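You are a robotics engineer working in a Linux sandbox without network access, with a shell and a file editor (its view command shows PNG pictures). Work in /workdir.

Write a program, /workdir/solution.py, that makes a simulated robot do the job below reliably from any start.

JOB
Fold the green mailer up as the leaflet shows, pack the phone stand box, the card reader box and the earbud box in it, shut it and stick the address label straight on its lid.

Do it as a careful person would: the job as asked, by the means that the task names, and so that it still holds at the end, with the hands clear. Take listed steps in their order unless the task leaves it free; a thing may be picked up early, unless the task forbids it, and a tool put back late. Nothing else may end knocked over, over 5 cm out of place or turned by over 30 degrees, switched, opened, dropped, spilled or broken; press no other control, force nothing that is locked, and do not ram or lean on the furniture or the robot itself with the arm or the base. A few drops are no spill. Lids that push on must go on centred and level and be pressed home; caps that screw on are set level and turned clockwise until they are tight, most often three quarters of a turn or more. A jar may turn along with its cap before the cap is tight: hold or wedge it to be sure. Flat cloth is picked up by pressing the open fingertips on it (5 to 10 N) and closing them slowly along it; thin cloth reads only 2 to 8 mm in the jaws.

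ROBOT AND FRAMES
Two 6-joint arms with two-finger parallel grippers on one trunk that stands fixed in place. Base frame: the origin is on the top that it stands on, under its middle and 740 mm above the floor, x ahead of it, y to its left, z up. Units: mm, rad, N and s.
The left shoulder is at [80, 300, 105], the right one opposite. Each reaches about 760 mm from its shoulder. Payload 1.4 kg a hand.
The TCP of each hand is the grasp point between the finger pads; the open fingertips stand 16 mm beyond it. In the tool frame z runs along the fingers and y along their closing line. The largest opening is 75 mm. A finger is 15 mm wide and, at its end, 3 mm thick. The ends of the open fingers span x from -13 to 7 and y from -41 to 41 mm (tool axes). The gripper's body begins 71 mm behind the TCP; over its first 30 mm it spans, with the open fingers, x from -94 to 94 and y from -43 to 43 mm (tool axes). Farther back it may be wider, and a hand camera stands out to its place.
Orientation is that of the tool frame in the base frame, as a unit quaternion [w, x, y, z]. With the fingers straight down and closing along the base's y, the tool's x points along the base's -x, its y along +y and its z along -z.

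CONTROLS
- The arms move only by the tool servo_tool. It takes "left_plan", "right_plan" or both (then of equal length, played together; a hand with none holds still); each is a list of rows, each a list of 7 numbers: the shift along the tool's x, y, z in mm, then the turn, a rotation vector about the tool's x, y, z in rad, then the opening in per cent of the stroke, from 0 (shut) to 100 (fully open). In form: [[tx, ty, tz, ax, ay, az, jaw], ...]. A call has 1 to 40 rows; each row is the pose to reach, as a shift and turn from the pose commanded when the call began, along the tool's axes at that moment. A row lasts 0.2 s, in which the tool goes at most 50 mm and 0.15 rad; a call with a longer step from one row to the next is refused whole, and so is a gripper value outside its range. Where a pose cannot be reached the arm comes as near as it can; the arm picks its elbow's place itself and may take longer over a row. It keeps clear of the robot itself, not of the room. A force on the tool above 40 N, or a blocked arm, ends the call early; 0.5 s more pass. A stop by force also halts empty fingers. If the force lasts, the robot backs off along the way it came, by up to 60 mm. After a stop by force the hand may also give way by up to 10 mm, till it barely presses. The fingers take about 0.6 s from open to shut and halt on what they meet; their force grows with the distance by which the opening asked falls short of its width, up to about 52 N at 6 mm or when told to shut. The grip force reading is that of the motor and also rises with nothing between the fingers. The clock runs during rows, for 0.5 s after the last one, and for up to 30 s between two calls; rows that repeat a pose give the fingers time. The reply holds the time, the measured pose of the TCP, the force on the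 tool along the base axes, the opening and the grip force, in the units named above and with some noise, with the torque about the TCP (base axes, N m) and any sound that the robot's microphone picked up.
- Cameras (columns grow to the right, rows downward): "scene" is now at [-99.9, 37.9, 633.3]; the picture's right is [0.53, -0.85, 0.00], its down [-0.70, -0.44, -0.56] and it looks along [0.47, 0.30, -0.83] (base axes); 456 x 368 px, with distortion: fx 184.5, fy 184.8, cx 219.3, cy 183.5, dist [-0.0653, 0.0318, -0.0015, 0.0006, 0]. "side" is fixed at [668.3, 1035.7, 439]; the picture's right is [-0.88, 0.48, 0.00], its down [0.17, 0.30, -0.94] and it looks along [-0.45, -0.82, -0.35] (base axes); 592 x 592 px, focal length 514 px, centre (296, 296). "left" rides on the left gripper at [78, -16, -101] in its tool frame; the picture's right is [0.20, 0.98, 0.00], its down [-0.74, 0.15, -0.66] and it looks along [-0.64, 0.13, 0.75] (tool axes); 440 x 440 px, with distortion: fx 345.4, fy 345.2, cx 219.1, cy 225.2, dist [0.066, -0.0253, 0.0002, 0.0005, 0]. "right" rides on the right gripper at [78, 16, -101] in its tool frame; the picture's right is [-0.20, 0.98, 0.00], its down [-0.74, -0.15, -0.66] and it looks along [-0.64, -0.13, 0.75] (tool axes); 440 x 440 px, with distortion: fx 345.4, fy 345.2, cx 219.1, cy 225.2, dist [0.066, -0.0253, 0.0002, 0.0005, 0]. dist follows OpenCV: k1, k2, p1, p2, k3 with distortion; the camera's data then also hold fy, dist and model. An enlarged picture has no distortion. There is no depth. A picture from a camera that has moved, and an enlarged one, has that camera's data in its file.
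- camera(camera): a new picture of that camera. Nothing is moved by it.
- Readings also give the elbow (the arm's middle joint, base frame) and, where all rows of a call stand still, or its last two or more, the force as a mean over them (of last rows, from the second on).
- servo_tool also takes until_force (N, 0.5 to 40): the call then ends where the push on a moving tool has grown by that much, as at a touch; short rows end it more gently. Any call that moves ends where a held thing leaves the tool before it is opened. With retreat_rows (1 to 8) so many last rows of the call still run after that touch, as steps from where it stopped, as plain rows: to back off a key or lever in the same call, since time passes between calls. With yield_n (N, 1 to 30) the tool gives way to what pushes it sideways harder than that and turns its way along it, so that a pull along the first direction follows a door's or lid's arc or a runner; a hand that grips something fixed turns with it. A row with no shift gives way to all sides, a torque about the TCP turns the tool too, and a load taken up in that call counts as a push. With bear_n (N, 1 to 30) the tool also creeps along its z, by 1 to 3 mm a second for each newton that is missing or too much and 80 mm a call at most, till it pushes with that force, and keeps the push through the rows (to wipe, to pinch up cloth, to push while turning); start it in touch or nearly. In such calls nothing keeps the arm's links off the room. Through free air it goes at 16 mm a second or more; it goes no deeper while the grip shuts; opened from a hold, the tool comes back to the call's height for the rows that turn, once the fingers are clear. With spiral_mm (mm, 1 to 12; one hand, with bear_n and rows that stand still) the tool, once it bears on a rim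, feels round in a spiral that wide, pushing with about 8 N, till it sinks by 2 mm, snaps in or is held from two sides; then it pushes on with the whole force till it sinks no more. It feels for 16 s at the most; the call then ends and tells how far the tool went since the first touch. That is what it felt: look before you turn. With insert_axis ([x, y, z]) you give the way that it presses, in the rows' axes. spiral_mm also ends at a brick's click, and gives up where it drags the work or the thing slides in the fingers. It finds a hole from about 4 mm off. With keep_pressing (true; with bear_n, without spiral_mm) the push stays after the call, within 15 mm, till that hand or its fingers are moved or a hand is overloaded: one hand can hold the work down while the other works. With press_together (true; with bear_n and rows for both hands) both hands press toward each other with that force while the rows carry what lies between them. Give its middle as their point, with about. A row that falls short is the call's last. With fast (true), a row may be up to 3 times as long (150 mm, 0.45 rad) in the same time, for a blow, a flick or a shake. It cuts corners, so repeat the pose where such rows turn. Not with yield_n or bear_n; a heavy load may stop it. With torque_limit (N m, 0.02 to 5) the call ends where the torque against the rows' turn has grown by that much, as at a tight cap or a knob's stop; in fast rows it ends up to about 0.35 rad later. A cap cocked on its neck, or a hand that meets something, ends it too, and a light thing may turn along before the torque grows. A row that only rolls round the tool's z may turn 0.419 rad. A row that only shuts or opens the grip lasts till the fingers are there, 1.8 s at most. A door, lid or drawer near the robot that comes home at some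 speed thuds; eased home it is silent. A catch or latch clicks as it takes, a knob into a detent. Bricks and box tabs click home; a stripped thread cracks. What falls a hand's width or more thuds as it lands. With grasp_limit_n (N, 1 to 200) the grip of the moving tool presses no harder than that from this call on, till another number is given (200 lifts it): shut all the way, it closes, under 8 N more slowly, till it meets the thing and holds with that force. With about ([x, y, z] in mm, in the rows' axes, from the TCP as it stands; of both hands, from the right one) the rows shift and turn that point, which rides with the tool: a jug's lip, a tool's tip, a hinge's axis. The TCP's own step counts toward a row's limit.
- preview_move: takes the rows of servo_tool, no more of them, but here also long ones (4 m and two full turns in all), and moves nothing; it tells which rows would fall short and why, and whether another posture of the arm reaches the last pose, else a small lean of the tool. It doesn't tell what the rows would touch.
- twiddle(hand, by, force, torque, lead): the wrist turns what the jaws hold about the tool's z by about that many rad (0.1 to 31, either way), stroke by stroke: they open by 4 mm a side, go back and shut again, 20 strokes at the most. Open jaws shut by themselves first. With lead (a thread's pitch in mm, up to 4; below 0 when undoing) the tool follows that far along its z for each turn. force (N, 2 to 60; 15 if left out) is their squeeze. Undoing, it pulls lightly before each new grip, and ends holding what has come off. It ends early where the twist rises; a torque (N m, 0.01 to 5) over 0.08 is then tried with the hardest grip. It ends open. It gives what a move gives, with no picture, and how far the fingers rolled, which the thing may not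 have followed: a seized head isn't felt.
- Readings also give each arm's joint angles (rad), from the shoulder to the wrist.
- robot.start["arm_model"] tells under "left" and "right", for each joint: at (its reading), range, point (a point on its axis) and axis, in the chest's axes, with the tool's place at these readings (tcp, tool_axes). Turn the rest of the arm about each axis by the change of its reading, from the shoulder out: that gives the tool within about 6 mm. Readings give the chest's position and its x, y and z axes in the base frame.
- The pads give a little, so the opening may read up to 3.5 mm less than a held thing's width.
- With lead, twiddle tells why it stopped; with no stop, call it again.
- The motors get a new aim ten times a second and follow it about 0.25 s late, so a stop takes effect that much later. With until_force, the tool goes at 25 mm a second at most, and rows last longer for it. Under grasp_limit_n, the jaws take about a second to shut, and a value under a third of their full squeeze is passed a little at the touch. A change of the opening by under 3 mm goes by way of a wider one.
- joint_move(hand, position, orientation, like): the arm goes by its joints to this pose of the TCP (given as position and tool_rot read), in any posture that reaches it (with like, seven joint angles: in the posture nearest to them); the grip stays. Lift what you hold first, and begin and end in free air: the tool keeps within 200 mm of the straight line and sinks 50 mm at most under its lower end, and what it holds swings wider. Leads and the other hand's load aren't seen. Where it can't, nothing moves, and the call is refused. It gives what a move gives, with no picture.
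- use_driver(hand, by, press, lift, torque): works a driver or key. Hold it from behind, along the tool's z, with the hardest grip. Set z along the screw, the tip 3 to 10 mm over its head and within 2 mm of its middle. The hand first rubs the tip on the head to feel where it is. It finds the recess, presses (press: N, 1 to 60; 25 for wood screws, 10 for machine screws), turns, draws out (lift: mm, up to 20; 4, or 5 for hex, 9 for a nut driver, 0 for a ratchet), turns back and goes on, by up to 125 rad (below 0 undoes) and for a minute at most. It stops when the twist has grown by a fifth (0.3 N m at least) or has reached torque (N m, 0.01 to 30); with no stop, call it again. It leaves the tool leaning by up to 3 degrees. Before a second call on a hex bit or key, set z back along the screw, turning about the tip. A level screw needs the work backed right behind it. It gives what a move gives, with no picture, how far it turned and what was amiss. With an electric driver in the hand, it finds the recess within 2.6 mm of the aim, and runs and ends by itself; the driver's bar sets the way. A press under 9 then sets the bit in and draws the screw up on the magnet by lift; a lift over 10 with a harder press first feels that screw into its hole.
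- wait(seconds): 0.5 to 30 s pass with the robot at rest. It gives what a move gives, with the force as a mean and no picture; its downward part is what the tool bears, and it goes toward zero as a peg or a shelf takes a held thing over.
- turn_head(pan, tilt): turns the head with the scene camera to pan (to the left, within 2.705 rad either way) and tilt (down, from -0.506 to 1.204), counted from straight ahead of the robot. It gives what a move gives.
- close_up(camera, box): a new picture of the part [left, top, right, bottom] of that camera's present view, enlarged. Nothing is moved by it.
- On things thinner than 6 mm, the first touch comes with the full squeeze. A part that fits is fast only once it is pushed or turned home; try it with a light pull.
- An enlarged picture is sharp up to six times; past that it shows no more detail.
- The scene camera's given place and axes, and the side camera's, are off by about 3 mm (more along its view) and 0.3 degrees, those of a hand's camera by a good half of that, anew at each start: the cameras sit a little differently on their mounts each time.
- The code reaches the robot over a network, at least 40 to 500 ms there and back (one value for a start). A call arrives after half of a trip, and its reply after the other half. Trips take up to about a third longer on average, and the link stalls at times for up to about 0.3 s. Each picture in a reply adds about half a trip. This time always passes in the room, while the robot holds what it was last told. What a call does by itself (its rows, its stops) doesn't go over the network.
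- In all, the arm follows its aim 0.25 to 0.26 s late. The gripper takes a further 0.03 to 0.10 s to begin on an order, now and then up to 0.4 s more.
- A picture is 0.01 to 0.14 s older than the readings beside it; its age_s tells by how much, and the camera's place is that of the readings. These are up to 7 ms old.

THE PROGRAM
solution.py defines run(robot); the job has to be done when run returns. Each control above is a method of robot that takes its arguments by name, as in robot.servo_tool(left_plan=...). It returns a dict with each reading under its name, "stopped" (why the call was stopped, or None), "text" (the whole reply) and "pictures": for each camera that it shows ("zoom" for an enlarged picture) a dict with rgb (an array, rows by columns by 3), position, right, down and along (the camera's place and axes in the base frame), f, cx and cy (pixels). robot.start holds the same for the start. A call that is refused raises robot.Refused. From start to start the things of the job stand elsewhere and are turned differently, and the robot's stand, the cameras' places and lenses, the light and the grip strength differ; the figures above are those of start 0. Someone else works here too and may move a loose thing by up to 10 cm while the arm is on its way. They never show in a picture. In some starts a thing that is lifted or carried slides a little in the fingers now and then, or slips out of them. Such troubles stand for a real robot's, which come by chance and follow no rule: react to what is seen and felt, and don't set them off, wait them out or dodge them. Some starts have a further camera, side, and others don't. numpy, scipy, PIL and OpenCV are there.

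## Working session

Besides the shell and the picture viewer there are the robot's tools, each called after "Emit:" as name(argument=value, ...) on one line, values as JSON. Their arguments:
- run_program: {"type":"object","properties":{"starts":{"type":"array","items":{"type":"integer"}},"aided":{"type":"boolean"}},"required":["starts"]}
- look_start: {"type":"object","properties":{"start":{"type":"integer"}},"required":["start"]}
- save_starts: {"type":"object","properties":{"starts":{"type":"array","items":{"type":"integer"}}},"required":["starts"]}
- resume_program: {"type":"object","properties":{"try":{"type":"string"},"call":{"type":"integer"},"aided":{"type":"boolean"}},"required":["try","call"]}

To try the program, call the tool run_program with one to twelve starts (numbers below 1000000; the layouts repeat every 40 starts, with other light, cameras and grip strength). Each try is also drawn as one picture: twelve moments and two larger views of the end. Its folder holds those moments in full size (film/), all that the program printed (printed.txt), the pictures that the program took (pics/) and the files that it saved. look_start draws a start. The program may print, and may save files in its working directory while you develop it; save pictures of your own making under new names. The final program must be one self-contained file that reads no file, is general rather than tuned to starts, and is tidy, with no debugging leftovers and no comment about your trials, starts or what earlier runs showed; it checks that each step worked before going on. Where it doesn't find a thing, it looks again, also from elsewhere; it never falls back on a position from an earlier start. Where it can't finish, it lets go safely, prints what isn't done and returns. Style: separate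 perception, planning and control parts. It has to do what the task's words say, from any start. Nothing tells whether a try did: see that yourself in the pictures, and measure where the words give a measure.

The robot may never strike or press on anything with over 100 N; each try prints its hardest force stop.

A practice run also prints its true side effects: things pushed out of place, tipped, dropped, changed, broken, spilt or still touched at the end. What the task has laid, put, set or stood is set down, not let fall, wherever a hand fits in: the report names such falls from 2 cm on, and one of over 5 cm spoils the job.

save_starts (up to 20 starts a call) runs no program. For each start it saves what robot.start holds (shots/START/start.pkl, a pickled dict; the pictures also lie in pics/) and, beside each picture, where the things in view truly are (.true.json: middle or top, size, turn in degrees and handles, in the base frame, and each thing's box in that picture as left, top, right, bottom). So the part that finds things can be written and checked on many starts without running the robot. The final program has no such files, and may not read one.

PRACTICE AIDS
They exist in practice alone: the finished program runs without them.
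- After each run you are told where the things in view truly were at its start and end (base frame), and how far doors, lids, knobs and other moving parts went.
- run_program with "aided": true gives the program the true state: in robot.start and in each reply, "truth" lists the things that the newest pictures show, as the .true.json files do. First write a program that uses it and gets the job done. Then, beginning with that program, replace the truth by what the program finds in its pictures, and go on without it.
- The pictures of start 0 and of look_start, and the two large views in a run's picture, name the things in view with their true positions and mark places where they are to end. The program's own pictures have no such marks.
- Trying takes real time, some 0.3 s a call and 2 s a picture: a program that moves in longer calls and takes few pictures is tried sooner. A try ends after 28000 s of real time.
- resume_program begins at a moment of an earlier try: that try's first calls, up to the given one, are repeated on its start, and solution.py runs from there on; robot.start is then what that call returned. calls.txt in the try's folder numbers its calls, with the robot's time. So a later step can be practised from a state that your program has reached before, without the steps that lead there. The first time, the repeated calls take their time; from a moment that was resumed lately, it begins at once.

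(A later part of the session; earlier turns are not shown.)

```bash
cd /workdir; cat dev/p6_work.py
```

```text
# ----------------------------------------------------------------------------
# Control, part 2: carrying out plans
# ----------------------------------------------------------------------------

SQUEEZE = 13


class Hands:
    """Takes the hands through free air and along the stations of a plan."""

    def __init__(self, arms, eyes):
        self.arms, self.eyes = arms, eyes
        self.room = Room({hand: arms[hand].kin for hand in HANDS}, np.eye(4), {})
        self.angles = {}
        self.rng = np.random.default_rng(0)
        self.holder = self.carrier = self.holding = None
        self.failures = 0  # of the step at hand

    def refresh(self):
        self.room.place, self.room.things, self.angles = self.eyes.place, self.eyes.solids(), self.eyes.angles

    def expect(self, *args, **more):
        self.eyes.expect(*args, **more)
        self.refresh()

    def glance(self, hand):
        """Lines a hand up with the mailer by its own camera."""
        was = self.room.place
        self.eyes.track(self.eyes.hand_view(hand))
        self.refresh()
        distance, turn = gap(was, self.room.place)
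        if distance + 150 * turn > 25:
            raise Trouble("the mailer has moved")

    def balls(self, hand):
        arm = self.arms[hand]
        return coarse(arm_balls(arm.kin, arm.true_q, arm.opening))

    def check(self, why):
        if why:
            raise Trouble(why)

    def way(self, hand, start, goal, openings, solids, balls, load=None):
        """Rows that lead through free air from some true joint angles to others, or None."""
        kin = self.arms[hand].kin
        way = route(kin, start, goal, openings, solids, balls, self.rng, self.room.caution, load)
        return way and [(stop - kin.departure(stop - kin.errors[:6]), np.zeros(6), jaw if load is None else 0) for stop, jaw in way]

    def travel(self, *orders):
        """Takes the first of some orders for which the ways are free; each is a list of hand, true joint angles and opening."""
        solids = self.room.solids(self.angles)
        for legs in orders:
            now, ways = {hand: (self.arms[hand].true_q, self.arms[hand].opening) for hand in HANDS}, []
            for hand, q, opening in legs:
                balls = coarse(arm_balls(self.arms[other(hand)].kin, *now[other(hand)]))
                ways.append({hand: self.way(hand, now[hand][0], q, (now[hand][1], opening), solids, [balls])})
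                now[hand] = q, opening
                if not ways[-1][hand]:
                    break
            else:
                for way in ways:
                    self.check(self.arms.play(way, grasp_limit_n=200))
                return
        raise Trouble("there is no free way for the hands")

    def leg(self, hand, station):
        return hand, self.arms[hand].kin.solve(self.room.place @ station.pose)[0], station.opening

    def legs_aside(self, hand, balls):
        """The leg that takes a hand clear of some balls, if it is not."""
        arm = self.arms[hand]
        if ball_clearance(arm_balls(arm.kin, arm.true_q[None], arm.opening), balls)[0] > 25:
            return []
        q = np.column_stack([*grid(np.linspace(-1.6, 0.6, 12), (-0.2, 0.1, 0.4), (0.9, 1.3), (0.6, 1.1), [np.pi / 2], [0.0])])
        centres = arm_balls(arm.kin, q, arm.opening)
        free = np.minimum(clearance(centres, self.room.solids(self.angles)) + 15, robot_clearance(arm.kin, centres, [*balls, self.balls(other(hand))]))
        return [(hand, q[np.argmin(np.abs(q - arm.true_q) @ [3, 1, 1, 1, 1, 1] - free)], arm.jaw)]

    def make_way(self, hand, balls):
        self.travel(self.legs_aside(hand, balls))

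    def passage(self, leg):
        """The balls that an arm passes through on the straight way to a leg's end, with room to spare."""
        arm = self.arms[leg[0]]
        return coarse(arm_balls(arm.kin, np.linspace(arm.true_q, leg[1], 6), arm.opening)) + [0, 0, 0, 15]

    def prepare(self, plan, force=PRESS):
        """Brings the hands to the start of a plan, the holder pressing."""
        work, idle = self.leg(plan.hand, plan.stations[0]), other(plan.hand)
        if plan.holder:
            hold = self.leg(idle, plan.holder[-1])
            self.travel(self.legs_aside(plan.hand, [self.passage(hold)]) + [hold, work], self.legs_aside(idle, [self.passage(work)]) + [work, hold])
            self.glance(idle)
            self.hold(idle, plan.holder, force)
        else:
            moving = [card_balls(s.place, s.angles) for s in plan.stations if s.place is not None]
            self.travel(self.legs_aside(idle, [self.passage(work), self.room.sweep(plan.hand, plan.stations), *moving]) + [work])

    def goal(self, station, force=NO_FORCE, opening=None):
        return Goal(self.room.place_at(station) @ station.pose, station.opening if opening is None else opening, force, station.spot)

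    def hold(self, hand, stations, force=PRESS):
        """Presses the mailer down."""
        self.press(hand, self.room.place @ stations[-2].pose, force)
        self.holder, self.holding = hand, force

    def let_go(self):
        hand, self.holder = self.holder, None
        if hand:
            self.arms.move({hand: [Goal(force=-EZ * self.holding / 3), Goal(shift(14 * EZ) @ self.arms[hand].aim)]})

    def come_free(self):
        """After trouble: lets go of the mailer where it is and draws the hands back along their fingers."""
        self.let_go()
        hand, self.carrier = self.carrier, None
        if hand:
            self.arms.move({hand: [Goal(opening=45)]}, hold=3, grasp_limit_n=200)
        for hand in HANDS:
            arm = self.arms[hand]
            if arm.tip[2] < 75:
                self.arms.move({hand: [Goal(shift(-60 * arm.aim[:3, 2]) @ arm.aim)]}, step=12)

    def step(self, hand, goals, **options):
        """Moves the working hand; the holding hand leans against its push."""
        paths = {hand: goals}
        if self.holder:
            paths[self.holder] = [Goal(force=-EZ * self.holding - 0.5 * goal.force * [1, 1, 0]) for goal in goals]
        self.check(self.arms.move(paths, **options))

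    def follow(self, hand, stations, effort=0.0):
        """Goes along stations, pushing as hard as it takes where they say so. Returns that force and what it lacks, mm."""
        arm, lag = self.arms[hand], 0.0
        for station in stations:
            if station.push is None:
                effort = 0.0
                self.step(hand, [self.goal(station)], step=12 if station.touch and station.tag != "near" else 25)
                if station.tag == "near":
                    self.glance(hand)
                    self.step(hand, [self.goal(station)])
                    self.arms.settle([hand])
                self.trace(hand, station, effort, 0)
                continue
            push, effort = self.room.place[:3, :3] @ station.push, max(effort, 3.0 * bool(station.grip and station.push[2] > 0.2))
            for _ in range(4 if station is stations[-1] else 2):
                goal = self.goal(station, effort * push)
                self.step(hand, [goal], step=10)
                lag = (apply(goal.pose, station.spot) - apply(arm.pose, station.spot)) @ push
                self.trace(hand, station, effort, lag)
                if abs(lag) > 1:
                    effort = np.clip(effort + 0.9 * lag / max(push @ arm.softness(station.spot) @ push, 0.8), 0, 18)
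                if abs(lag) < (1.5 if station is stations[-1] else 6):
                    break
        return effort, lag

    def trace(self, hand, station, effort, lag):
        pass

    def press(self, hand, T, force, spot=(1, 0, TIP)):
        """Sets the tool down at about a pose and presses there. Gives the pose at the height that it was found."""
        self.step(hand, [Goal(shift(4 * EZ) @ T), Goal(shift(-5 * EZ) @ T)], step=4, hold=1)
        height = (apply(self.arms[hand].pose, spot) - apply(T, spot))[2]
        self.trace(hand, Station(T[None], 0, {}, spot=spot, tag="feel"), force, height)
        T = shift(height * EZ) @ T
        self.step(hand, [Goal(T, force=-force * t * EZ, spot=spot) for t in (0.6, 1)])
        return T

    def transfer(self, plan, name):
        """Carries a box from where the hand's camera finds it. Gives the pose in which it was set down."""
        hand, arm, was = plan.hand, self.arms[plan.hand], self.room.things[name]
        above, take, lifted, over, near, put, off = plan.stations
        place = self.room.place
        self.prepare(plan)
        found = self.eyes.find_box(self.eyes.hand_view(hand), name)
        self.refresh()
        box = self.room.things[name]
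        distance, turn = gap(was.pose, box.pose)
        if not found or distance + 60 * turn > 30:
            raise Trouble(f"the {name} is not where it was")
        source = box.pose @ inv(was.pose) @ place
        held, solids = inv(source @ take.pose), self.room.solids(self.angles)
        del solids[name]
        ends = arm.kin.solve(np.array([source @ lifted.pose, place @ over.pose]))[0]
        way = self.way(hand, *ends, [box.size[1]] * 2, solids, [self.balls(other(hand))], apply(held, box.corners))
        if not way:
            raise Trouble(f"there is no free way for the {name}")
        self.step(hand, [Goal(shift(22 * EZ) @ source @ take.pose)])
        self.arms.settle([hand], tolerance=2)
        self.step(hand, [Goal(source @ take.pose)], step=12)
        self.step(hand, [Goal(opening=0)], hold=2, grasp_limit_n=35)
        if abs(arm.opening - box.size[1]) > 5:
            self.step(hand, [Goal(opening=take.opening), Goal(source @ above.pose)], grasp_limit_n=200)
            raise Trouble(f"the {name} was missed")
        self.step(hand, [Goal(source @ lifted.pose)])
        if self.arms.play({hand: way}) and abs(arm.opening - box.size[1]) > 5:
            raise Trouble(f"the {name} slipped from the hand")
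        self.arms.move({hand: [Goal(place @ over.pose), Goal(place @ near.pose)]}, step=20)
        self.arms.settle([hand])
        self.arms.move({hand: [Goal(place @ put.pose)]}, step=10)
        self.step(hand, [Goal(opening=put.opening)], hold=1, grasp_limit_n=200)
        self.step(hand, [Goal(place @ off.pose)], step=15)
        return place @ put.pose @ held @ box.pose

    def take_wall(self, plan):
        """Grips the front wall, which stands it upright."""
        hand, (above, astride, grip) = plan.hand, plan.stations[:3]
        self.prepare(Plan(0, hand, plan.stations))
        self.glance(hand)
        self.follow(hand, [astride])
        self.carrier = hand
        self.step(hand, [self.goal(grip, opening=8), self.goal(grip, opening=0)], step=2, hold=3, grasp_limit_n=200)
        self.trace(hand, grip, 0, 0)
        if not 0.8 < self.arms[hand].opening < 8:
            raise Trouble("the front wall was not gripped")

    def free_wall(self, plan, grip, off, above):
        self.step(plan.hand, [self.goal(grip, opening=8), self.goal(off)], step=2)
        self.step(plan.hand, [self.goal(above)])
        self.carrier = None

    def carry(self, hand, stations):
        self.step(hand, [self.goal(s, opening=0) for s in stations], step=14, turn=0.06, holding=True)
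        self.trace(hand, stations[-1], 0, 0)

    def slide(self, plan):
        """Moves the mailer by its front wall."""
        self.take_wall(plan)
        self.carry(plan.hand, plan.stations[3:-2])
        self.arms.settle([plan.hand], tolerance=2)
        self.free_wall(plan, *plan.stations[-3:])
        self.expect({"front": min(self.angles["front"] + 9, 90)}, 7, plan.stations[-1].place, slip=4)

    def bend_front(self, plan, seconds):
        """Folds the front wall far over in the fingers and holds it so, that it may stay upright."""
        self.take_wall(plan)
        over, hand = plan.stations[3:-2], plan.hand
        self.carry(hand, over[:-1])
        self.arms.settle([hand], tries=2)
        self.arms.wait(seconds)
        self.trace(hand, over[-2], 0, 0)
        self.carry(hand, over[-2::-1] + over[-1:])
        self.free_wall(plan, *plan.stations[-3:])
        self.expect({"front": 90, "front ear+": -18, "front ear-": -18}, 8, slip=4)

    def crease_back(self, plan, seconds):
        """Lifts the floor by the front wall while the other hand pins the back wall to the table."""
        hand, place = plan.hand, self.room.place
        self.take_wall(plan)
        self.room.place, self.angles = place, plan.stations[2].angles
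        self.travel([self.leg(other(hand), plan.holder[-1])])
        self.hold(other(hand), plan.holder)
        up, down = ([s for s in plan.stations if s.tag == tag] for tag in ("up", "down"))
        self.carry(hand, up)
        self.arms.wait(seconds)
        self.trace(hand, up[-1], 0, 0)
        self.carry(hand, down[:1])
        self.let_go()
        self.room.place, self.angles = down[0].place, down[0].angles
        self.make_way(other(hand), [self.room.sweep(hand, down), *[card_balls(s.place, s.angles) for s in down]])
        self.room.place = place
        self.carry(hand, down[1:])
        self.free_wall(plan, *plan.stations[-3:])
        self.expect({"back": down[0].angles["back"]}, 10, slip=6)

    def pinch(self, plan, name, wanted):
        """Pinches a flap up, again and again till it should rest at the angle wanted."""
        hand, arm = plan.hand, self.arms[plan.hand]
        self.prepare(plan)
        _, near, _, down, *lift = plan.stations
        self.follow(hand, [near])
        first, length = -1 if lift[-1].pose[2, 1] > 0 else 1, FLAPS[name][0]
        axis, most = self.room.place[:3, :3] @ PANELS[name].axis, np.degrees(gap(down.pose, lift[-1].pose)[1])
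        nudge = (0, 3, 5, -2)[self.failures % 4] * outward(name)
        T, corners = self.room.place @ shift(nudge) @ down.pose, tip_corners(down.opening, first)
        inner = corners[apply(T, corners)[:, 2] < apply(T, corners)[:, 2].min() + 1].mean(0)
        middle = inner * [1, 0, 1]
        seated = self.press(hand, turn_about(apply(T, inner), -axis * CARD / down.opening) @ T, PRESS, middle)
        seated = turn_about(apply(seated, middle), axis * (rotvec(arm.pose[:3, :3] @ seated[:3, :3].T) @ axis)) @ seated
        rest, held = self.angles.get(name, 0) + self.angles.get("top" + name[-1], 0), True
        pivot = by_crease = apply(seated, inner)

        def rolled(angle, width, opening=None, share=1.0, press=PRESS):
            """The hand rolled about the inner fingertip, which bears that share more of the push than the outer one."""
            spot = inner + first * (width - down.opening) / 2 * EY
            T = turn_about(pivot, axis * np.radians(angle)) @ seated
            return Goal(shift(pivot - apply(T, spot)) @ T, opening, -press * EZ, middle + (spot - middle) * share)

        def holds(goals, squeeze, **options):
            why = self.arms.move({hand: goals}, turn=0.1, grasp_limit_n=squeeze, **options)
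            if why: print("   ", why[:90])
            self.trace(hand, down, 0, np.degrees(rotvec(arm.pose[:3, :3] @ seated[:3, :3].T) @ axis))
            return not why and arm.opening > (42 if rest < 10 else 8)

        for _ in range(4):
            reach, flat, roll = length * np.cos(np.radians(rest)), rest < 10, 3
            held = holds([rolled(3 * t, reach + 3, 0, t) for t in [0, 0, 0, *np.linspace(0, 1, 28 if flat else 6)]], 7)
            if held and flat:
                held = holds([rolled(a, arm.opening, share=t) for a, t in ((1.5, 0.5), (0, 0), (-1, -0.3))], 7, hold=3)
                pivot = pivot * EZ + apply(arm.pose, inner + first * (arm.opening + 2 - down.opening) / 2 * EY) * [1, 1, 0]
                held = held and holds([rolled(a, arm.opening + 2, share=t) for a, t in ((-1, -0.3), (-1, -0.3), (0, 0.3), (1, 1))], SQUEEZE)
            if held:
                roll = most
                held = holds([rolled(a, arm.opening + 2) for a in np.linspace(4, most, 13)], SQUEEZE if flat else 11, hold=6)
            if held:
                rest = max(rest, rest_after(most - 10 + np.degrees(np.arccos(min((arm.opening + 5.5) / length, 1)))))
            self.arms.move({hand: [rolled(roll, FULL, FULL, press=PRESS / 2), rolled(3, FULL, press=0)]}, step=6, turn=0.1, grasp_limit_n=200)
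            if not held or rest >= wanted:
                break
            pivot = by_crease - 2 * self.room.place[:3, :3] @ outward(name)
            self.step(hand, [Goal(shift(5 * EZ) @ arm.aim), Goal(shift(5 * EZ) @ rolled(3, FULL).pose), rolled(0, FULL, share=0, press=0)])
        self.step(hand, [Goal(shift(-65 * arm.aim[:3, 2]) @ arm.aim)], step=12)
        self.expect({name: rest}, 8 if held else 30, slip=4)

    def fold(self, plan, seconds, name, rest):
        """Pushes a panel along a plan, holds it there for a while, and eases it back to where it rests."""
        self.prepare(plan)
        effort, lag = self.follow(plan.hand, plan.stations[1:])
        if seconds:
            self.arms.wait(seconds)
        self.trace(plan.hand, plan.stations[-1], effort, lag)
        pushes = [s for s in plan.stations if s.push is not None][::-1]
        last = next((s for s in pushes if s.angles[name] < rest - 5), pushes[-1])
        back = pushes[1:pushes.index(last) + 1]
        R = self.room.place[:3, :3]
        goals = [self.goal(s, R @ s.push * effort * 0.7 * max(0, s.angles[name] - rest) / (pushes[0].angles[name] - rest)) for s in back]
        self.step(plan.hand, goals + [Goal(shift(-8 * R @ last.push) @ self.room.place @ last.pose)], step=14)
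        self.let_go()
        self.expect({name: rest}, 10, slip=4)

    def bend_tuck(self, plan):
        """Creases the tuck flap in the fingers."""
        hand, (above, astride, grip, *bending, loose, off) = plan.hand, plan.stations
        self.prepare(plan, 15)
        self.glance(hand)
        self.follow(hand, [astride])
        self.carrier = hand
        self.step(hand, [self.goal(grip, opening=8), self.goal(grip, opening=0)], hold=3, grasp_limit_n=200)
        self.trace(hand, grip, 0, 0)
        if not 0.8 < self.arms[hand].opening < 8:
            raise Trouble("the tuck flap was not gripped")
        self.carry(hand, bending[:4])
        self.carry(hand, bending[4:])
        self.step(hand, [self.goal(loose)], hold=1)
        self.step(hand, [self.goal(off)])
        self.carrier = None
        self.let_go()
        self.expect({name: off.angles.get(name, 0) for name in ("lid", "tuck")}, 8, slip=4)

    def tuck_in(self, plan, seconds):
        """Shuts the lid with the tuck flap inside the front wall, and holds it shut for a while."""
        hand, (near, *led, shut, off) = plan.hand, plan.stations
        self.prepare(plan)
        self.follow(hand, [near])
        for station in led:
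            force = -EZ * np.interp(station.angles["lid"], (0, 12, 42, 71), (2, 5, 4, 1))
            self.step(hand, [self.goal(station, force)], step=8, turn=0.08)
            self.trace(hand, station, 0, 0)
        self.step(hand, [self.goal(shut), self.goal(shut, -4 * EZ)], step=6, hold=2)
        self.arms.wait(seconds)
        self.trace(hand, shut, 0, 0)
        self.step(hand, [self.goal(shut), self.goal(off)], step=8)
        self.expect({"lid": 90, "tuck": 90, "wing+": 92, "wing-": 92}, 5, slip=6)

    def take_label(self, plan):
        """Peels the label off the feeder. Tells whether it came."""
        hand, arm = plan.hand, self.arms[plan.hand]
        above, under, take, peeling, peeled = plan.stations[:5]
        self.prepare(Plan(0, hand, plan.stations))
        self.arms.settle([hand])
        self.step(hand, [self.goal(under)], step=10)
        self.arms.settle([hand])
        self.step(hand, [self.goal(take, opening=16), self.goal(take)], step=3, hold=3, grasp_limit_n=200)
        self.trace(hand, take, 0, 0)
        self.step(hand, [self.goal(peeling)], step=3, hold=2)
        self.trace(hand, peeling, 0, 0)
        if apply(arm.aim, (0, 0, TIP))[2] - arm.tip[2] > 10:
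            self.step(hand, [self.goal(take), self.goal(under), self.goal(above)], step=5)
            return False
        self.step(hand, [self.goal(peeled)], step=8)
        return True

    def lay_label(self, plan):
        """Lays the label on the lid, and draws the finger from under it while the other hand holds it down."""
        hand, (over, *laying, loose, drawn, off) = plan.hand, plan.stations[5:]
        self.make_way(other(hand), [self.room.sweep(hand, [over, *laying]), self.passage(self.leg(hand, over))])
        self.travel([self.leg(hand, over)])
        self.step(hand, [self.goal(laying[0])])
        self.arms.settle([hand])
        self.trace(hand, over, 0, 0)
        for station in laying[1:]:
            self.step(hand, [self.goal(station)], step=5)
            self.trace(hand, station, 0, 0)
        self.travel([self.leg(other(hand), plan.holder[-1])])
        self.hold(other(hand), plan.holder, 10)
        for station in (loose, drawn, off):
            self.step(hand, [self.goal(station)], step=5)
            self.trace(hand, station, 0, 0)
        self.let_go()

    def roll(self, plan, tag):
        """Rolls an inner wall over and squeezes it against the outer one till its tabs are home."""
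        hand, (*rolling, squeeze, loose, off) = plan.hand, plan.stations
        self.prepare(plan)
        self.follow(hand, rolling)
        self.step(hand, [self.goal(squeeze), Goal(opening=0)], step=4, hold=3, grasp_limit_n=200)
        self.trace(hand, squeeze, 0, 0)
        self.step(hand, [self.goal(loose)], hold=1)
        self.trace(hand, loose, 0, 0)
        self.step(hand, [self.goal(off)])
        self.let_go()
        self.expect(side_at(self.angles, tag, 90, 180), 8, slip=4)
```

```bash
cd /workdir; cat dev/p7_eyes.py
```

```text
# ----------------------------------------------------------------------------
# Perception, part 2: what is believed about the things, the arms and the cameras
# ----------------------------------------------------------------------------

ITEMS = {"phone stand box": BoxShape("red", (100, 45, 17)), "card reader box": BoxShape("yellow", (70, 40, 17)),
         "earbud box": BoxShape("purple", (55, 55, 20))}
FEEDER, LEAFLET = (120, 118, 75), (420, 195, 270)
LABEL = BoxShape("white", (100, 92, 0.2), FEEDER[2])
LABEL_AHEAD = 37.0  # how far the label's middle lies from the feeder's, along the label's y
SHAPES = {"mailer": CARD_SHAPE, "label": LABEL, **ITEMS}


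class Belief:
    """Named lists of numbers with their joint covariance."""

    def __init__(self):
        self.slot, self.mean, self.doubt = {}, np.zeros(0), np.zeros((0, 0))

    def __contains__(self, name):
        return name in self.slot

    def __getitem__(self, name):
        return self.mean[self.slot[name]]

    def spread(self, name):
        return np.sqrt(np.diag(self.doubt)[self.slot[name]])

    def put(self, name, values, spread, part=slice(None)):
        """Sets values afresh, forgetting what was known of them."""
        if name not in self.slot:
            self.slot[name] = len(self.mean) + np.arange(len(values))
            self.mean, self.doubt = np.pad(self.mean, (0, len(values))), np.pad(self.doubt, (0, len(values)))
        at = self.slot[name][part]
        self.mean[at], self.doubt[at], self.doubt[:, at] = values, 0, 0
        self.doubt[at, at] = np.square(spread)

    def forget(self, name):
        del self.slot[name]

    def blur(self, name, spread, part=slice(None), keep=1.0):
        """Adds doubt to some values, after shrinking them to a share."""
        at = self.slot[name][part]
        self.mean[at] *= keep
        self.doubt[at] *= keep
        self.doubt[:, at] *= keep
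        self.doubt[at, at] += np.square(spread)

    def sensitivity(self, source, eye):
        """How a camera shifts and turns, in its own axes, with all the values; eye(errors) gives its pose."""
        errors, H = self[source], np.zeros((6, len(self.mean)))
        back = inv(eye(errors))
        for at, step in zip(self.slot[source], np.eye(len(errors)) * 1e-5):
            D = back @ eye(errors + step)
            H[:, at] = np.r_[D[:3, 3], D[2, 1], D[0, 2], D[1, 0]] / 1e-5
        return H

    def fit(self, view, name, rough=False):
        """Fits a thing to a picture, and takes over what that tells if the fit is good."""
        shape, camera, values = SHAPES[name], view.eye(self[view.source]), self[name]
        H = np.vstack([self.sensitivity(view.source, view.eye), np.eye(len(self.mean))[self.slot[name]]])
        L = np.linalg.cholesky(H @ self.doubt @ H.T + 1e-10 * np.eye(len(H)))

        def model(z):
            y = L @ z
            return camera @ pose(rot(y[3:6]), y[:3]), shape.poses(values + y[6:])

        z = fit_outline(view, shape, model, np.zeros(len(H)), 9) if rough else np.zeros(len(H))
        if shape is CARD_SHAPE:
            z, doubt, parts, met = best_fit(view, shape, model, fit_edges(view, shape, model, z, (12, 7, 4))[0] if rough else z)
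        else:
            z, doubt, parts, met = fit_edges(view, shape, model, z, (7, 4, 2.5, 2))
        good = met.sum() >= max(15, 0.5 * len(met)) and np.abs(z).max() < 5
        if good:
            gain = self.doubt @ np.linalg.solve(L, H).T
            self.mean = self.mean + gain @ z
            self.doubt = self.doubt + gain @ (doubt - np.eye(len(z))) @ gain.T
            view.pose = view.eye(self[view.source])
        self.sought, self.met = parts, met
        return good


def top_view(view, image, height, low, high, cell):
    """An image of a view as seen from above on a level plane, rows along x, and where the view shows that plane."""
    x, y = np.meshgrid(np.arange(low[0], high[0], cell), np.arange(low[1], high[1], cell), indexing="ij")
    uv = view.project(np.stack([x, y, 0 * x + height], -1))
    return view.sample(image, uv), view.clear(uv)


def search_mailer(view, cell=5.0, radius=66):
    """Where the flat blank best covers the green in a picture, and what share of it is seen there."""
    low = np.array([-500.0, -1000.0])
    green, clear = top_view(view, view.colour("green"), CARD, low, (1000, 1000), cell)
    votes, best = (np.where(green > 0.04, 1, -1) * clear).astype(np.float32), (0, None)
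    for yaw in np.radians(np.arange(0, 360, 5)):
        stamp = np.zeros((2 * radius + 1,) * 2, np.float32)
        for panel in PANELS.values():
            cv2.fillPoly(stamp, [np.round((panel.outline @ rot(EZ * yaw)[:2, :2].T)[:, ::-1] / cell + radius).astype(np.int32)], 1)
        _, score, _, at = cv2.minMaxLoc(cv2.matchTemplate(votes, stamp, cv2.TM_CCORR) / stamp.sum())
        if score > best[0]:
            best = score, [*(low + (np.array(at[::-1]) + radius) * cell), wrap(yaw)]
    return best[1], best[0]


def search_box(view, shape, near=None):
    """Where patches of a box's colour and of about its size lie, the likeliest or nearest first."""
    mask = ((view.colour(shape.colour) > 0.06) & (view.blocked == 0)).astype(np.uint8)
    count, _, stats, middles = cv2.connectedComponentsWithStats(cv2.morphologyEx(mask, cv2.MORPH_CLOSE, np.ones((3, 3))))
    found, half = [], shape.size[2] / 2
    for area, middle in zip(stats[1:, 4], view.ground(middles[1:], shape.foot + half) if count > 1 else ()):
        whole = cv2.contourArea(cv2.convexHull(view.project(middle + shape.corners - EZ * half).astype(np.float32)))
        if 0.3 < area / max(whole, 1) < 1.8 and np.linalg.norm(middle[:2]) < 1100:
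            found.append((abs(np.log(area / whole)) if near is None else np.linalg.norm(middle[:2] - near[:2]), *middle[:2]))
    return [np.array(each[1:]) for each in sorted(found)]


def feeder_side(view, xy, yaw):
    """The label's yaw at which its feeder best covers the dark grey round it, and what share of the feeder is that grey."""
    def patch(shape, T):
        mask = np.zeros_like(view.blocked)
        cv2.fillConvexPoly(mask, cv2.convexHull(view.project(apply(T, shape.corners)).astype(np.int32)), 1)
        return (mask > 0) & (view.blocked == 0)

    label = patch(LABEL, LABEL.poses([*xy, yaw])["box"])
    if not label.any():
        return yaw, 0.0
    dark = (view.light < 0.5 * np.percentile(view.light[label], 90)) & (view.shares[..., 2] > view.shares[..., 0] - 0.01) & (view.colour("green") < 0.04)
    yaws = yaw + np.arange(4) * np.pi / 2
    bodies = [patch(BoxShape(None, FEEDER), flat_pose(*xy, a) @ shift(-LABEL_AHEAD * EY)) & ~label for a in yaws]
    best = np.argmax([(2 * dark[body] - 1).sum() for body in bodies])
    return wrap(yaws[best]), dark[bodies[best]].sum() / max(bodies[best].sum(), 1)


class Ground:
    """A map of where bare table has been seen."""

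    CELL, LOW, HIGH = 8.0, np.array([-600.0, -1000.0]), np.array([1000.0, 1000.0])

    def __init__(self, view, place):
        """Learns the table's colour from beside the blank."""
        uv = view.project(apply(place, [(x, y, 0) for x in np.arange(-300, 100, 10) for y in np.arange(-260, 261, 10)]))[None]
        shares = view.sample(view.shares, uv)[view.clear(uv) & (view.sample(view.colour("green"), uv) < 0.03) & (view.sample(view.shares[..., 0] - view.shares[..., 2], uv) > 0.03)]
        self.tint = np.median(shares - shares[:, 1:2], 0)
        self.bare, self.white = np.zeros((2, *np.ceil((self.HIGH - self.LOW) / self.CELL).astype(int)), bool)
        self.front = place[:3, 0]

    def add(self, view):
        off = np.linalg.norm(view.shares - view.shares[..., 1:2] - self.tint, axis=2).astype(np.float32)
        off, clear = top_view(view, off, 0, self.LOW, self.HIGH, self.CELL)
        self.bare |= cv2.morphologyEx((clear & (off < 0.035)).astype(np.uint8), cv2.MORPH_OPEN, np.ones((3, 3))) > 0
        self.white |= clear & (top_view(view, view.colour("white"), 0, self.LOW, self.HIGH, self.CELL)[0] > 0.02)

    def cells(self, xy):
        return np.clip(np.round((np.asarray(xy)[..., :2] - self.LOW) / self.CELL).astype(int), 0, np.array(self.bare.shape) - 1)

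    def outline(self):
        """The table's outline: the hull of the larger bare patches."""
        _, patches, stats, _ = cv2.connectedComponentsWithStats(self.bare.astype(np.uint8))
        cells = np.argwhere(self.bare & (stats[patches, 4] > 80))
        return cv2.convexHull((self.LOW + cells * self.CELL).astype(np.float32))

    def fixtures(self):
        """The leaflet's stand, and the walls that may rise from the table's back and ends."""
        middle, size, angle = cv2.minAreaRect(self.outline())
        table, cells = flat_pose(*middle, np.radians(angle)), np.argwhere(self.white)
        on_table = (np.abs(apply(inv(table), np.c_[self.LOW + cells * self.CELL, np.zeros(len(cells))])[:, :2]) < np.array(size) / 2 - 25).all(1)
        white = np.zeros(self.white.shape, np.uint8)
        white[tuple(cells[on_table].T)] = 1
        white = cv2.morphologyEx(cv2.morphologyEx(white, cv2.MORPH_CLOSE, np.ones((7, 7))), cv2.MORPH_OPEN, np.ones((5, 5)))
        _, patches, stats, _ = cv2.connectedComponentsWithStats(white)
        sheet = self.LOW + np.argwhere(patches == 1 + np.argmax(np.r_[stats[1:, 4], 0])) * self.CELL
        sheet, seen = np.c_[sheet, np.zeros(len(sheet))], len(sheet) > 350
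        ways = np.array([sign * table[:3, int(size[1] < size[0])] for sign in (1, -1)])
        front = ways[np.argmax(ways @ (table[:3, 3] - sheet.mean(0) if seen else self.front))]
        along, found = np.cross(front, EZ), {}
        for name, out, reach in (("back wall", -front, min(size) / 2), ("end wall", along, max(size) / 2), ("other end wall", -along, max(size) / 2)):
            found[name] = Solid(pose(axes(out, x=EZ), table[:3, 3] + out * reach), rectangle(4000, 4000), 20, 2000)
        if seen:
            foot = np.percentile(sheet @ front, 99.5) + self.CELL
            ends = np.percentile(sheet[sheet @ front > foot - 70] @ along, (0, 100))
            spare = 10 + max(0, LEAFLET[0] - np.ptp(ends))
            found["leaflet"] = Solid(pose(np.column_stack([front, EZ, along]), foot * front),
                                     [(0, 0), (-0.7 * LEAFLET[1], LEAFLET[2]), (-LEAFLET[1], 0)], ends[0] - spare, ends[1] + spare)
        return found

    def room_at(self, xy):
        """How far bare table reaches all round some points."""
        distance = cv2.distanceTransform(self.bare.astype(np.uint8), cv2.DIST_L2, 3) * self.CELL
        return distance[tuple(np.moveaxis(self.cells(xy), -1, 0))]


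def best_yaw(view, shape, xy):
    patches, yaws = Patches(view, shape.colour, 110), np.radians(np.arange(0, 180, 9))
    return yaws[np.argmin([(patches.misses(shape, view.pose, shape.poses([*xy, yaw])) ** 2).sum() for yaw in yaws])]


class Eyes:
    """Takes pictures and keeps the belief up to date with them."""

    def __init__(self, arms):
        self.arms, self.robot, self.belief = arms, arms.robot, Belief()
        self.belief.put("scene", np.zeros(6), [2.5, 2.5, 5, .005, .005, .005])
        for hand in HANDS:
            self.belief.put(hand, arms[hand].kin.errors, Kinematics.SPREAD)
        self.posture = {hand: arms[hand].q for hand in HANDS}
        self.head = self.robot.start["pictures"]["scene"]

    def prepared(self, view, source, eye):
        """A view from the best-known place of its camera, with the robot blocked out."""
        view.source, view.eye, view.pose = source, eye, eye(self.belief[source])
        for hand in HANDS:
            arm, doubt = self.arms[hand], min(2.5 + 400 * self.belief.spread(hand)[:3].min(), 12)
            view.block_hand(arm.pose, arm.opening, 3.5 if hand == source else doubt)
            balls = np.c_[arm_balls(arm.kin, arm.true_q, arm.opening), RADII][RADII > 9]
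            view.block_balls(np.vstack([balls[-9:] if hand == source else balls + [0, 0, 0, doubt / 2], [(*arm.kin.base[:2], z, 45) for z in (20, 60)]]))
        view.block_balls(POLE[:-2])
        return view

    def scene_view(self, picture):
        view = View(picture)
        given = view.pose
        return self.prepared(view, "scene", lambda errors: given @ pose(rot(errors[3:]), errors[:3]))

    def hand_view(self, hand, picture=None):
        picture = picture or self.arms.take(self.robot.camera(camera=hand))["pictures"][hand]
        arm = self.arms[hand]
        q, heading, keep = arm.q, arm.heading, np.exp(-np.linalg.norm(arm.q - self.posture[hand]) / 0.6)
        self.belief.blur(hand, Kinematics.SPREAD[Kinematics.LOCAL] * np.sqrt(1 - keep ** 2), Kinematics.LOCAL, keep)
        self.posture[hand] = q
        return self.prepared(View(picture), hand, lambda errors: arm.camera(q, heading, errors))

    def turn_head(self, point):
        pan = np.clip(np.arctan2(point[1], point[0] + 160), -2.7, 2.7)
        self.arms.take(self.robot.turn_head(pan=float(pan), tilt=float(min(np.arctan2(630, np.hypot(point[0] + 100, point[1])), 1.2))))
        return self.whole_view()

    def whole_view(self):
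        self.head = self.arms.take(self.robot.camera(camera="scene"))["pictures"]["scene"]
        return self.scene_view(self.head)

    def head_view(self, point, radius):
        """An enlarged picture of a ball, from the head."""
        points = point + radius * np.vstack([np.eye(3), -np.eye(3)[:2]])
        head = View(self.head)
        if not head.shows(head.project(points), 0).all():
            head = self.turn_head(point)
        uv = np.clip(head.project(points), 0, head.size)
        half = min(max(np.ptp(uv, axis=0).max() / 2, 36), head.size.min() / 2)
        middle = np.clip((uv.min(0) + uv.max(0)) / 2, half, head.size - half)
        box = [int(v) for v in (*(middle - half), *(middle + half))]
        return self.scene_view(self.arms.take(self.robot.close_up(camera="scene", box=box))["pictures"]["zoom"])

    def fit(self, view, name, rough=False):
        good = self.belief.fit(view, name, rough)
        self.recall(self.belief)
        return good

    def find_box(self, view, name):
        """Looks for a box anywhere in a picture; one from the head is enlarged for it."""
        shape, known = SHAPES[name], name in self.belief
        for xy in search_box(view, shape, self.belief[name] if known else None)[:3]:
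            if shape is LABEL and feeder_side(view, xy, best_yaw(view, shape, xy))[1] < 0.5:
                continue
            close = self.head_view(np.r_[xy, shape.foot], 0.5 * shape.size[0] + 50) if view.source == "scene" else view
            xy = [*search_box(close, shape, xy), xy][0]
            yaw, was = best_yaw(close, shape, xy), self.belief[name][2] if known else 0.0
            yaw = was + wrap(yaw - was, np.pi / 2 if shape.size[0] == shape.size[1] else np.pi)
            before = copy.deepcopy(self.belief)
            self.belief.put(name, [*xy, feeder_side(close, xy, yaw)[0] if shape is LABEL else yaw], [12, 12, 0.2])
            if self.fit(close, name, rough=shape is not LABEL):
                return True
            self.recall(before)
        return False

    def sees_top(self, view, name, T):
        """Whether most of a box's top, in some pose, shows the box's colour."""
        shape = SHAPES[name]
        x, y = np.meshgrid(*[np.linspace(-0.4, 0.4, 9) * size for size in shape.size[:2]])
        uv = view.project(apply(T, np.stack([x, y, 0 * x + shape.size[2]], -1)))
        shown = view.sample(view.colour(shape.colour), uv)[view.clear(uv)]
        return len(shown) > 10 and np.mean(shown > 0.05) > 0.6

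    def find_blank(self, view):
        place, share = search_mailer(view)
        if share < 0.3:
            return False
        self.belief.put("mailer", np.r_[place, np.zeros(len(CARD_SHAPE.creases))], np.r_[10, 10, 0.06, np.full(len(CARD_SHAPE.creases), 0.1)])
        self.ground = Ground(view, self.place)
        self.ground.add(view)
        return self.fit(self.head_view(apply(self.place, (-60, 0, 0)), 240), "mailer")

    def track(self, view, worked=()):
        """Fits the mailer to a picture. Panels that are not where they were thought to be are sought all round their creases.

        So are those just worked on, if the picture does not show them. A mailer that fits nowhere near is sought farther off."""
        self.belief.blur("mailer", [0.5, 0.5, 0.003], slice(3))
        before = copy.deepcopy(self.belief)
        good = self.fit(view, "mailer")
        for part, name in enumerate(CARD_SHAPE.creases, 1):
            met = self.belief.met[self.belief.sought == part]
            if (met.sum() < max(8, 0.75 * len(met)) if name in worked else good and len(met) >= 10 and met.mean() < 0.3):
                if self.seek_panel(view, name, before, good):
                    good = True
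                elif good and met.sum() < 0.5 * len(met):
                    self.belief.put("mailer", before["mailer"][2 + part], before.spread("mailer")[2 + part], 2 + part)
        if not good and len(self.belief.met) >= 30:
            self.belief.blur("mailer", [40, 40, 0.15], slice(3))
            good = self.fit(view, "mailer", rough=True) and self.belief.met.mean() > 0.6
            if not good:
                self.recall(before)
        return good

    def seek_panel(self, view, name, before, good):
        """Tries a crease at all its angles. If one fits clearly better, the picture is fitted anew from the belief before it."""
        at, tried, scores = CARD_SHAPE.creases.index(name), np.arange(-30, 140, 3.0), []
        values, fitted = self.belief["mailer"], self.belief
        beyond = [3 + i for i, each in enumerate(CARD_SHAPE.creases) if PANELS[each].parent == name]
        values[beyond] = before["mailer"][beyond]
        for values[3 + at] in tried:
            scores.append(agreement(Edges(view, CARD_SHAPE, view.pose, CARD_SHAPE.poses(values)).met(2.5 if good else 6)))
        self.belief = copy.deepcopy(before)
        self.belief.put("mailer", tried[np.argmax(scores)], 5, 3 + at)
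        better = self.fit(view, "mailer") and agreement(self.belief.met) > agreement(fitted.met) + 10
        met = self.belief.met[self.belief.sought == 1 + at]
        if better and met.sum() >= max(8, 0.6 * len(met)):
            before.put("mailer", self.belief["mailer"][3 + at], 5, 3 + at)
            return True
        self.recall(fitted)
        view.pose = view.eye(fitted[view.source])
        return False

    def doubt(self, name):
        """By how many degrees a crease's angle is in doubt."""
        return self.belief.spread("mailer")[3 + CARD_SHAPE.creases.index(name)]

    def recall(self, belief):
        self.belief = belief
        for hand in HANDS:
            self.arms[hand].kin.adopt(belief[hand])

    def expect(self, angles=(), spread=3.0, place=None, slip=0.0):
        """Takes note of what a move should have done to the mailer, and by how many mm that may have slipped."""
        if slip:
            folded, spreads = np.abs(self.belief["mailer"][3:]) > 8, self.belief.spread("mailer")[3:]
            self.belief.blur("mailer", np.where(folded, 3.0 * (spreads < 6), 1.2 * (spreads < 2)), slice(3, None))
        for name in angles:
            self.belief.put("mailer", angles[name], spread, 3 + CARD_SHAPE.creases.index(name))
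        if place is not None:
            self.belief.put("mailer", [*place[:2, 3], yaw_of(place)], np.zeros(3), slice(3))
        self.belief.blur("mailer", [slip, slip, slip / 120], slice(3))

    def solids(self):
        """The loose things that have been found."""
        found = {name: Box(shape.poses(self.belief[name])["box"], shape.size) for name, shape in ITEMS.items() if name in self.belief}
        if "label" in self.belief:
            place = flat_pose(*self.belief["label"])
            found["feeder"] = Box(place @ shift(-LABEL_AHEAD * EY), FEEDER)
            found["label"] = Box(place @ shift((LABEL.foot - 2) * EZ), (*LABEL.size[:2], 4))
        return found

    @property
    def place(self):
        return flat_pose(*self.belief["mailer"][:3])

    @property
    def angles(self):
        return dict(zip(CARD_SHAPE.creases, self.belief["mailer"][3:]))
```

```bash
cd /workdir; cat dev/p3_ctl.py; cat dev/lib2.py; cat dev/t71.py; cat dev/b.sh; ls shots | head -50 | tr '\n' ' '; ls shots/5 shots/5/pics
```

```text
# ----------------------------------------------------------------------------
# Control, part 1: moving the arms
# ----------------------------------------------------------------------------

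LAG = np.array([0.7, 3.0, 1.5, 10, 9.5, 8]) * 1e-3  # by how much friction keeps each turning joint behind its aim
NO_FORCE = np.zeros(3)


class Trouble(Exception):
    """A step did not work."""


def read_pose(reply, hand):
    w, x, y, z = reply[hand + "_tool_rot"]
    return pose(Rotation.from_quat([x, y, z, w]).as_matrix(), reply[hand + "_position"])


class Goal:
    """A true tool pose, a jaw opening, and the force that a spot of the tool is to exert there. None keeps what was."""

    def __init__(self, pose=None, opening=None, force=NO_FORCE, spot=(0, 0, TIP)):
        self.pose, self.opening, self.force, self.spot = pose, opening, force, spot


class Arm:
    """What is known of one arm: its readings, and the aim that it was last given."""

    def __init__(self, hand, start):
        self.hand = hand
        self.kin = Kinematics(start["arm_model"][hand], np.array(start["chest position"]))
        self.heading = np.zeros(6)
        self.q = self.kin.rest.copy()
        self.read(start)
        self.aim_here()
        self.jaw = min(self.opening, FULL)
        self.mount = inv(self.read_pose) @ View(start["pictures"][hand]).pose

    def read(self, reply):
        q = np.array(reply[self.hand + "_joint angles"])[JOINTS]
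        self.heading = np.clip(self.heading + (q - self.q) / 0.004, -1, 1)
        self.q, self.read_pose = q, read_pose(reply, self.hand)
        self.opening = reply[self.hand + "_gripper_width"]
        self.grip = reply[self.hand + "_finger_force"]
        self.force = np.array(reply[self.hand + "_force"])

    def aim_here(self):
        self.q_aim, self.sent = self.q.copy(), self.read_pose
        self.trim, self.drive, self.give = np.zeros((3, 6))

    @property
    def true_q(self):
        return self.q + self.kin.departure(self.q, self.heading)

    @property
    def pose(self):
        """Where the tool truly is."""
        return self.kin.forward(self.true_q)

    @property
    def aim(self):
        return self.kin.true_pose(self.q_aim)

    @property
    def tip(self):
        return apply(self.pose, (0, 0, TIP))

    def camera(self, q, heading, errors):
        """Where the hand's camera is at some readings, if the arm errs so."""
        tool = self.kin.frame_for(errors) @ self.kin.as_read(q + self.kin.departure(q, heading, errors))
        return tool @ self.mount @ pose(rot(errors[27:30]), errors[24:27])

    def softness(self, spot):
        """The matrix that turns a force at a spot of the tool into the mm that it gives."""
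        levers = self.kin.levers(self.q, spot)
        return levers.T @ (levers / STIFFNESS[:, None]) / 1000


class Arms:
    """Moves both arms along paths of true tool poses."""

    def __init__(self, robot):
        self.robot = robot
        self.arm = {hand: Arm(hand, robot.start) for hand in HANDS}
        self.reply = robot.start

    def __getitem__(self, hand):
        return self.arm[hand]

    def take(self, reply):
        self.reply = reply
        if "left_position" in reply:
            for arm in self.arm.values():
                arm.read(reply)
        return reply

    def wait(self, seconds):
        self.take(self.robot.wait(seconds=seconds))

    def move(self, paths, step=30.0, turn=0.12, hold=0, **options):
        """Runs paths {hand: [Goal, ...]} side by side in straight pieces. Returns None, or why the move ended early."""
        stops = {}
        for hand, path in paths.items():
            arm = self.arm[hand]
            stops[hand] = [(arm.aim, arm.give, arm.jaw)]
            for goal in path:
                T, _, jaw = stops[hand][-1]
                T = T if goal.pose is None else goal.pose
                give = arm.kin.yielding(arm.kin.inverse(T), goal.force, goal.spot)
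                stops[hand].append((T, give, jaw if goal.opening is None else goal.opening))
        rows = {hand: [] for hand in paths}
        for i in range(1, max(len(s) for s in stops.values())):
            ends = {hand: (s[min(i, len(s)) - 1], s[min(i, len(s) - 1)]) for hand, s in stops.items()}
            gaps = [gap(a[0], b[0]) for a, b in ends.values()]
            count = max(1, *(int(np.ceil(max(d / step, a / turn) - 1e-3)) for d, a in gaps))
            for hand, (a, b) in ends.items():
                for t in np.arange(1, count + 1) / count:
                    q = self.arm[hand].kin.inverse(blend(a[0], b[0], t))
                    rows[hand].append((q, a[1] + (b[1] - a[1]) * t, a[2] + (b[2] - a[2]) * t))
        return self.play({hand: r + r[-1:] * hold for hand, r in rows.items()}, **options)

    def play(self, rows, holding=False, **options):
        """Runs rows {hand: [(joint readings, the joints' give, opening), ...]} of equal length.

        Where a thing leaves the fingers, they go on unless they are to keep holding it."""
        for _ in range(1000):
            rows = self.within_limits(rows)
            why = self.send({hand: each[:40] for hand, each in rows.items()}, **options)
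            done = 40
            if why:
                if "left the tool" not in why or (holding and min(self.arm[hand].opening for hand in rows) < 0.8):
                    return why
                done = int(re.search(r"row (\d+)", why)[1])
                for hand, each in rows.items():
                    self.arm[hand].jaw = each[min(done, len(each)) - 1][2]
                done = max(min(done, len(each) - 1), 1)
            rows = {hand: each[done:] for hand, each in rows.items()}
            if not any(rows.values()):
                break
        return None

    def send(self, rows, **options):
        plans, last = {}, {}
        for hand, each in rows.items():
            arm, plans[hand + "_plan"] = self.arm[hand], []
            for q, give, jaw in each:
                arm.drive = np.clip(arm.drive + (q - arm.q_aim) / 0.003, -1, 1)
                arm.trim = arm.trim * np.exp(-np.abs(q - arm.q_aim).max())
                arm.q_aim, arm.give, arm.jaw = q, give, jaw
                last[hand] = arm.kin.as_read(np.clip(q + give + arm.trim + LAG * arm.drive, arm.kin.low, arm.kin.high))
                D = inv(arm.sent) @ last[hand]
                plans[hand + "_plan"].append([*map(float, D[:3, 3]), *map(float, rotvec(D[:3, :3])), float(np.clip(100 * jaw / FULL, 0, 100))])
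        reply = self.take(self.robot.servo_tool(**plans, **options))
        short = [line for line in reply["text"].splitlines() if "out of reach" in line or "short by" in line]
        for hand in rows:
            self.arm[hand].sent = last[hand]
            if reply["stopped"] or any(line.startswith(hand) for line in short):
                self.arm[hand].aim_here()
        return reply["stopped"] or (short[0] if short else None)

    def within_limits(self, rows):
        """The same rows, with more put in wherever a step would be too long."""
        def fill(a, b):
            share = 0
            for hand in rows:
                ends = np.array([a[hand][0] + a[hand][1], b[hand][0] + b[hand][1]])
                distance, angle = gap(*self.arm[hand].kin.forward(ends))
                share = max(share, distance / 38, angle / 0.105, np.abs(ends[0] - ends[1]).max() / 0.2)
            if share <= 1:
                return [b]
            count = int(np.ceil(share))
            parts = [{h: tuple(u + (v - u) * i / count for u, v in zip(a[h], b[h])) for h in rows} for i in range(count + 1)]
            return [row for pair in zip(parts, parts[1:]) for row in fill(*pair)]

        done = [{hand: (self.arm[hand].q_aim, self.arm[hand].give, self.arm[hand].jaw) for hand in rows}]
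        for row in zip(*rows.values()):
            done += fill(done[-1], dict(zip(rows, row)))
        return {hand: [row[hand] for row in done[1:]] for hand in rows}

    def settle(self, hands, tries=3, tolerance=0.8):
        """Trims the aims in free air until the tools stand where they are wanted."""
        for _ in range(tries):
            off = [self.arm[h] for h in hands if np.linalg.norm(self.arm[h].tip - apply(self.arm[h].aim, (0, 0, TIP))) > tolerance]
            if not off:
                break
            for arm in off:
                arm.trim = np.clip(arm.trim + 0.7 * (arm.q_aim - arm.q), -0.03, 0.03)
            self.play({arm.hand: [(arm.q_aim, arm.give, arm.jaw)] * 2 for arm in off})
import sys,os; os.environ['OPENBLAS_NUM_THREADS']='1'; sys.path.insert(0,'/workdir/dev')
for _f in ('p0_geom','p1_see','p2_arm','p4_plan','p5_moves','p3_ctl','p7_eyes','p6_work','p8_job','dbg','x'): exec(compile(open(f'/workdir/dev/{_f}.py').read(),_f,'exec'))
def things(s):
    T={}
    for f in glob.glob(f'/workdir/shots/{s%40}/pics/*.true.json'):
        for t in json.load(open(f))['things']: T[t['name'].replace('green mailer ','')]=t
    return T
def mailer(T):
    m=T['green mailer']; y=np.radians(m['yaw']); c=np.array(m['centre'][:2]); best=None
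    for k in range(4):
        M=flat_pose(*c,y+k*np.pi/2); e=0
        for n,p in PANELS.items():
            if n in TN and TN[n] in T: e+=np.linalg.norm(apply(M,[*p.outline.mean(0),0])[:2]-T[TN[n]]['centre'][:2])
        if 'inside' in T: e+=np.linalg.norm(apply(M,[-4,0,0])[:2]-T['inside']['top'][:2])
        if best is None or e<best[0]: best=e,M
    return best[1]
class FR:
    def __init__(s,n): s.start=pickle.load(open(f'/workdir/shots/{n}/start.pkl','rb'))
ST=pickle.load(open('/workdir/shots/23/start.pkl','rb'))
KINS={h:Kinematics(ST['arm_model'][h],np.array(ST['chest position'])) for h in HANDS}
_s=open('/workdir/dev/lib.py').read(); exec(_s[_s.index('def bdr'):])
def room_of(s):
    T=things(s); th={n:Box(flat_pose(*T[n]['centre'][:2],np.radians(T[n]['yaw'])),sp.size) for n,sp in ITEMS.items() if n in T}
    if 'label feeder' in T: th['feeder']=Box(flat_pose(*T['label feeder']['centre'][:2],np.radians(T['label feeder']['yaw'])),FEEDER)
    return Room(KINS,mailer(T),th)
def why(r,hand,st,balls=()):
    """prints where a chain gets stuck and what blocks the survivors"""
    c=r.chain(hand,st,balls)
    if np.isfinite(c): print('  ok',hand,'%.1f'%c,bdr(st[len(st)//2].pose)); return
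    k=r.stuck; s=st[k]; which=r.trail[-1][0] if k and s.keep else np.flatnonzero(np.isfinite(s.bias)); kin=r.kins[hand]
    T=r.place_at(s)@s.poses[which]; q=kin.solve(T)[0]; ok=(kin.slack(T)>.04)&(np.abs(q[:,4]-np.pi/2)<1.35); o=[]
    if ok.any():
        C=arm_balls(kin,q[ok],s.opening); W={n:clearance(C,{n:v},('table',*s.touch),s.grip) for n,v in r.solids(s.angles,s.place).items()}
        W['table']=clearance(C,{},s.touch); W['robot']=robot_clearance(kin,C,balls); M=np.array(list(W.values())); best=np.argsort(-M.min(0))[:2]
        o=[(bdr(s.poses[which[ok]][i]),list(W)[M[:,i].argmin()],round(float(M[:,i].min()),1)) for i in best]
    print('  stuck',hand,k,'/',len(st),s.tag,'n',len(which),'reach',int(ok.sum()),o)
from lib2 import *
ims=[]
for s in eval(sys.argv[1]):
    T=things(s); M=mailer(T); K=0.2; im=np.full((230,330,3),255,np.uint8)
    px=lambda P:np.round(np.c_[165-np.asarray(P)[:,1]*K,170-np.asarray(P)[:,0]*K]).astype(np.int32)
    for n,p in PANELS.items(): cv2.fillPoly(im,[px(apply(M,np.c_[p.outline,np.zeros(len(p.outline))]))],(60,90,30) if n=='front' else (120,190,110))
    for n,t in T.items():
        c={'phone stand box':(0,0,220),'card reader box':(0,200,220),'earbud box':(200,0,160),'label feeder':(60,60,60),'address label':(255,160,0)}.get(n)
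        if 'leaflet' in n: c=(160,160,160)
        if c and 'size' in t: cv2.polylines(im,[px(apply(flat_pose(*t['centre'][:2],np.radians(t['yaw'])),np.c_[rectangle(*t['size'][:2]),np.zeros(4)]))],True,c,2)
    for b,r in(((0,0),48),((60,300),60),((60,-300),60)): cv2.circle(im,tuple(map(int,px([b])[0])),int(r*K),(0,0,0),-1)
    for b in((60,300),(60,-300)): cv2.circle(im,tuple(map(int,px([b])[0])),int(480*K),(200,200,200),1)
    cv2.putText(im,str(s),(3,18),0,.6,(0,0,0),2); cv2.rectangle(im,(0,0),(329,229),(0,0,0),1); ims.append(im)
montage(ims,5)
cd /workdir; cat dev/p0_geom.py dev/p1_see.py dev/p2_arm.py dev/p7_eyes.py dev/p4_plan.py dev/p5_moves.py dev/p3_ctl.py dev/p6_work.py dev/p8_job.py dev/dbg.py dev/x.py dev/e.py > solution.py; python3 -m py_compile solution.py
0 1 10 11 12 13 14 15 16 17 18 19 2 20 21 22 23 24 25 26 27 28 29 3 30 31 32 33 34 35 36 37 38 39 4 5 6 7 8 9 shots/5:
pics
start.pkl

shots/5/pics:
000_left.json
000_left.png
000_left.true.json
000_right.json
000_right.png
000_right.true.json
000_scene.json
000_scene.png
000_scene.true.json
000_side.json
000_side.png
000_side.true.json
```

```bash
cd /workdir; python3 dev/t71.py "[0,1,9,23,27,29,4,38,5,13,26,39]"
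```

```text
(no output)
```

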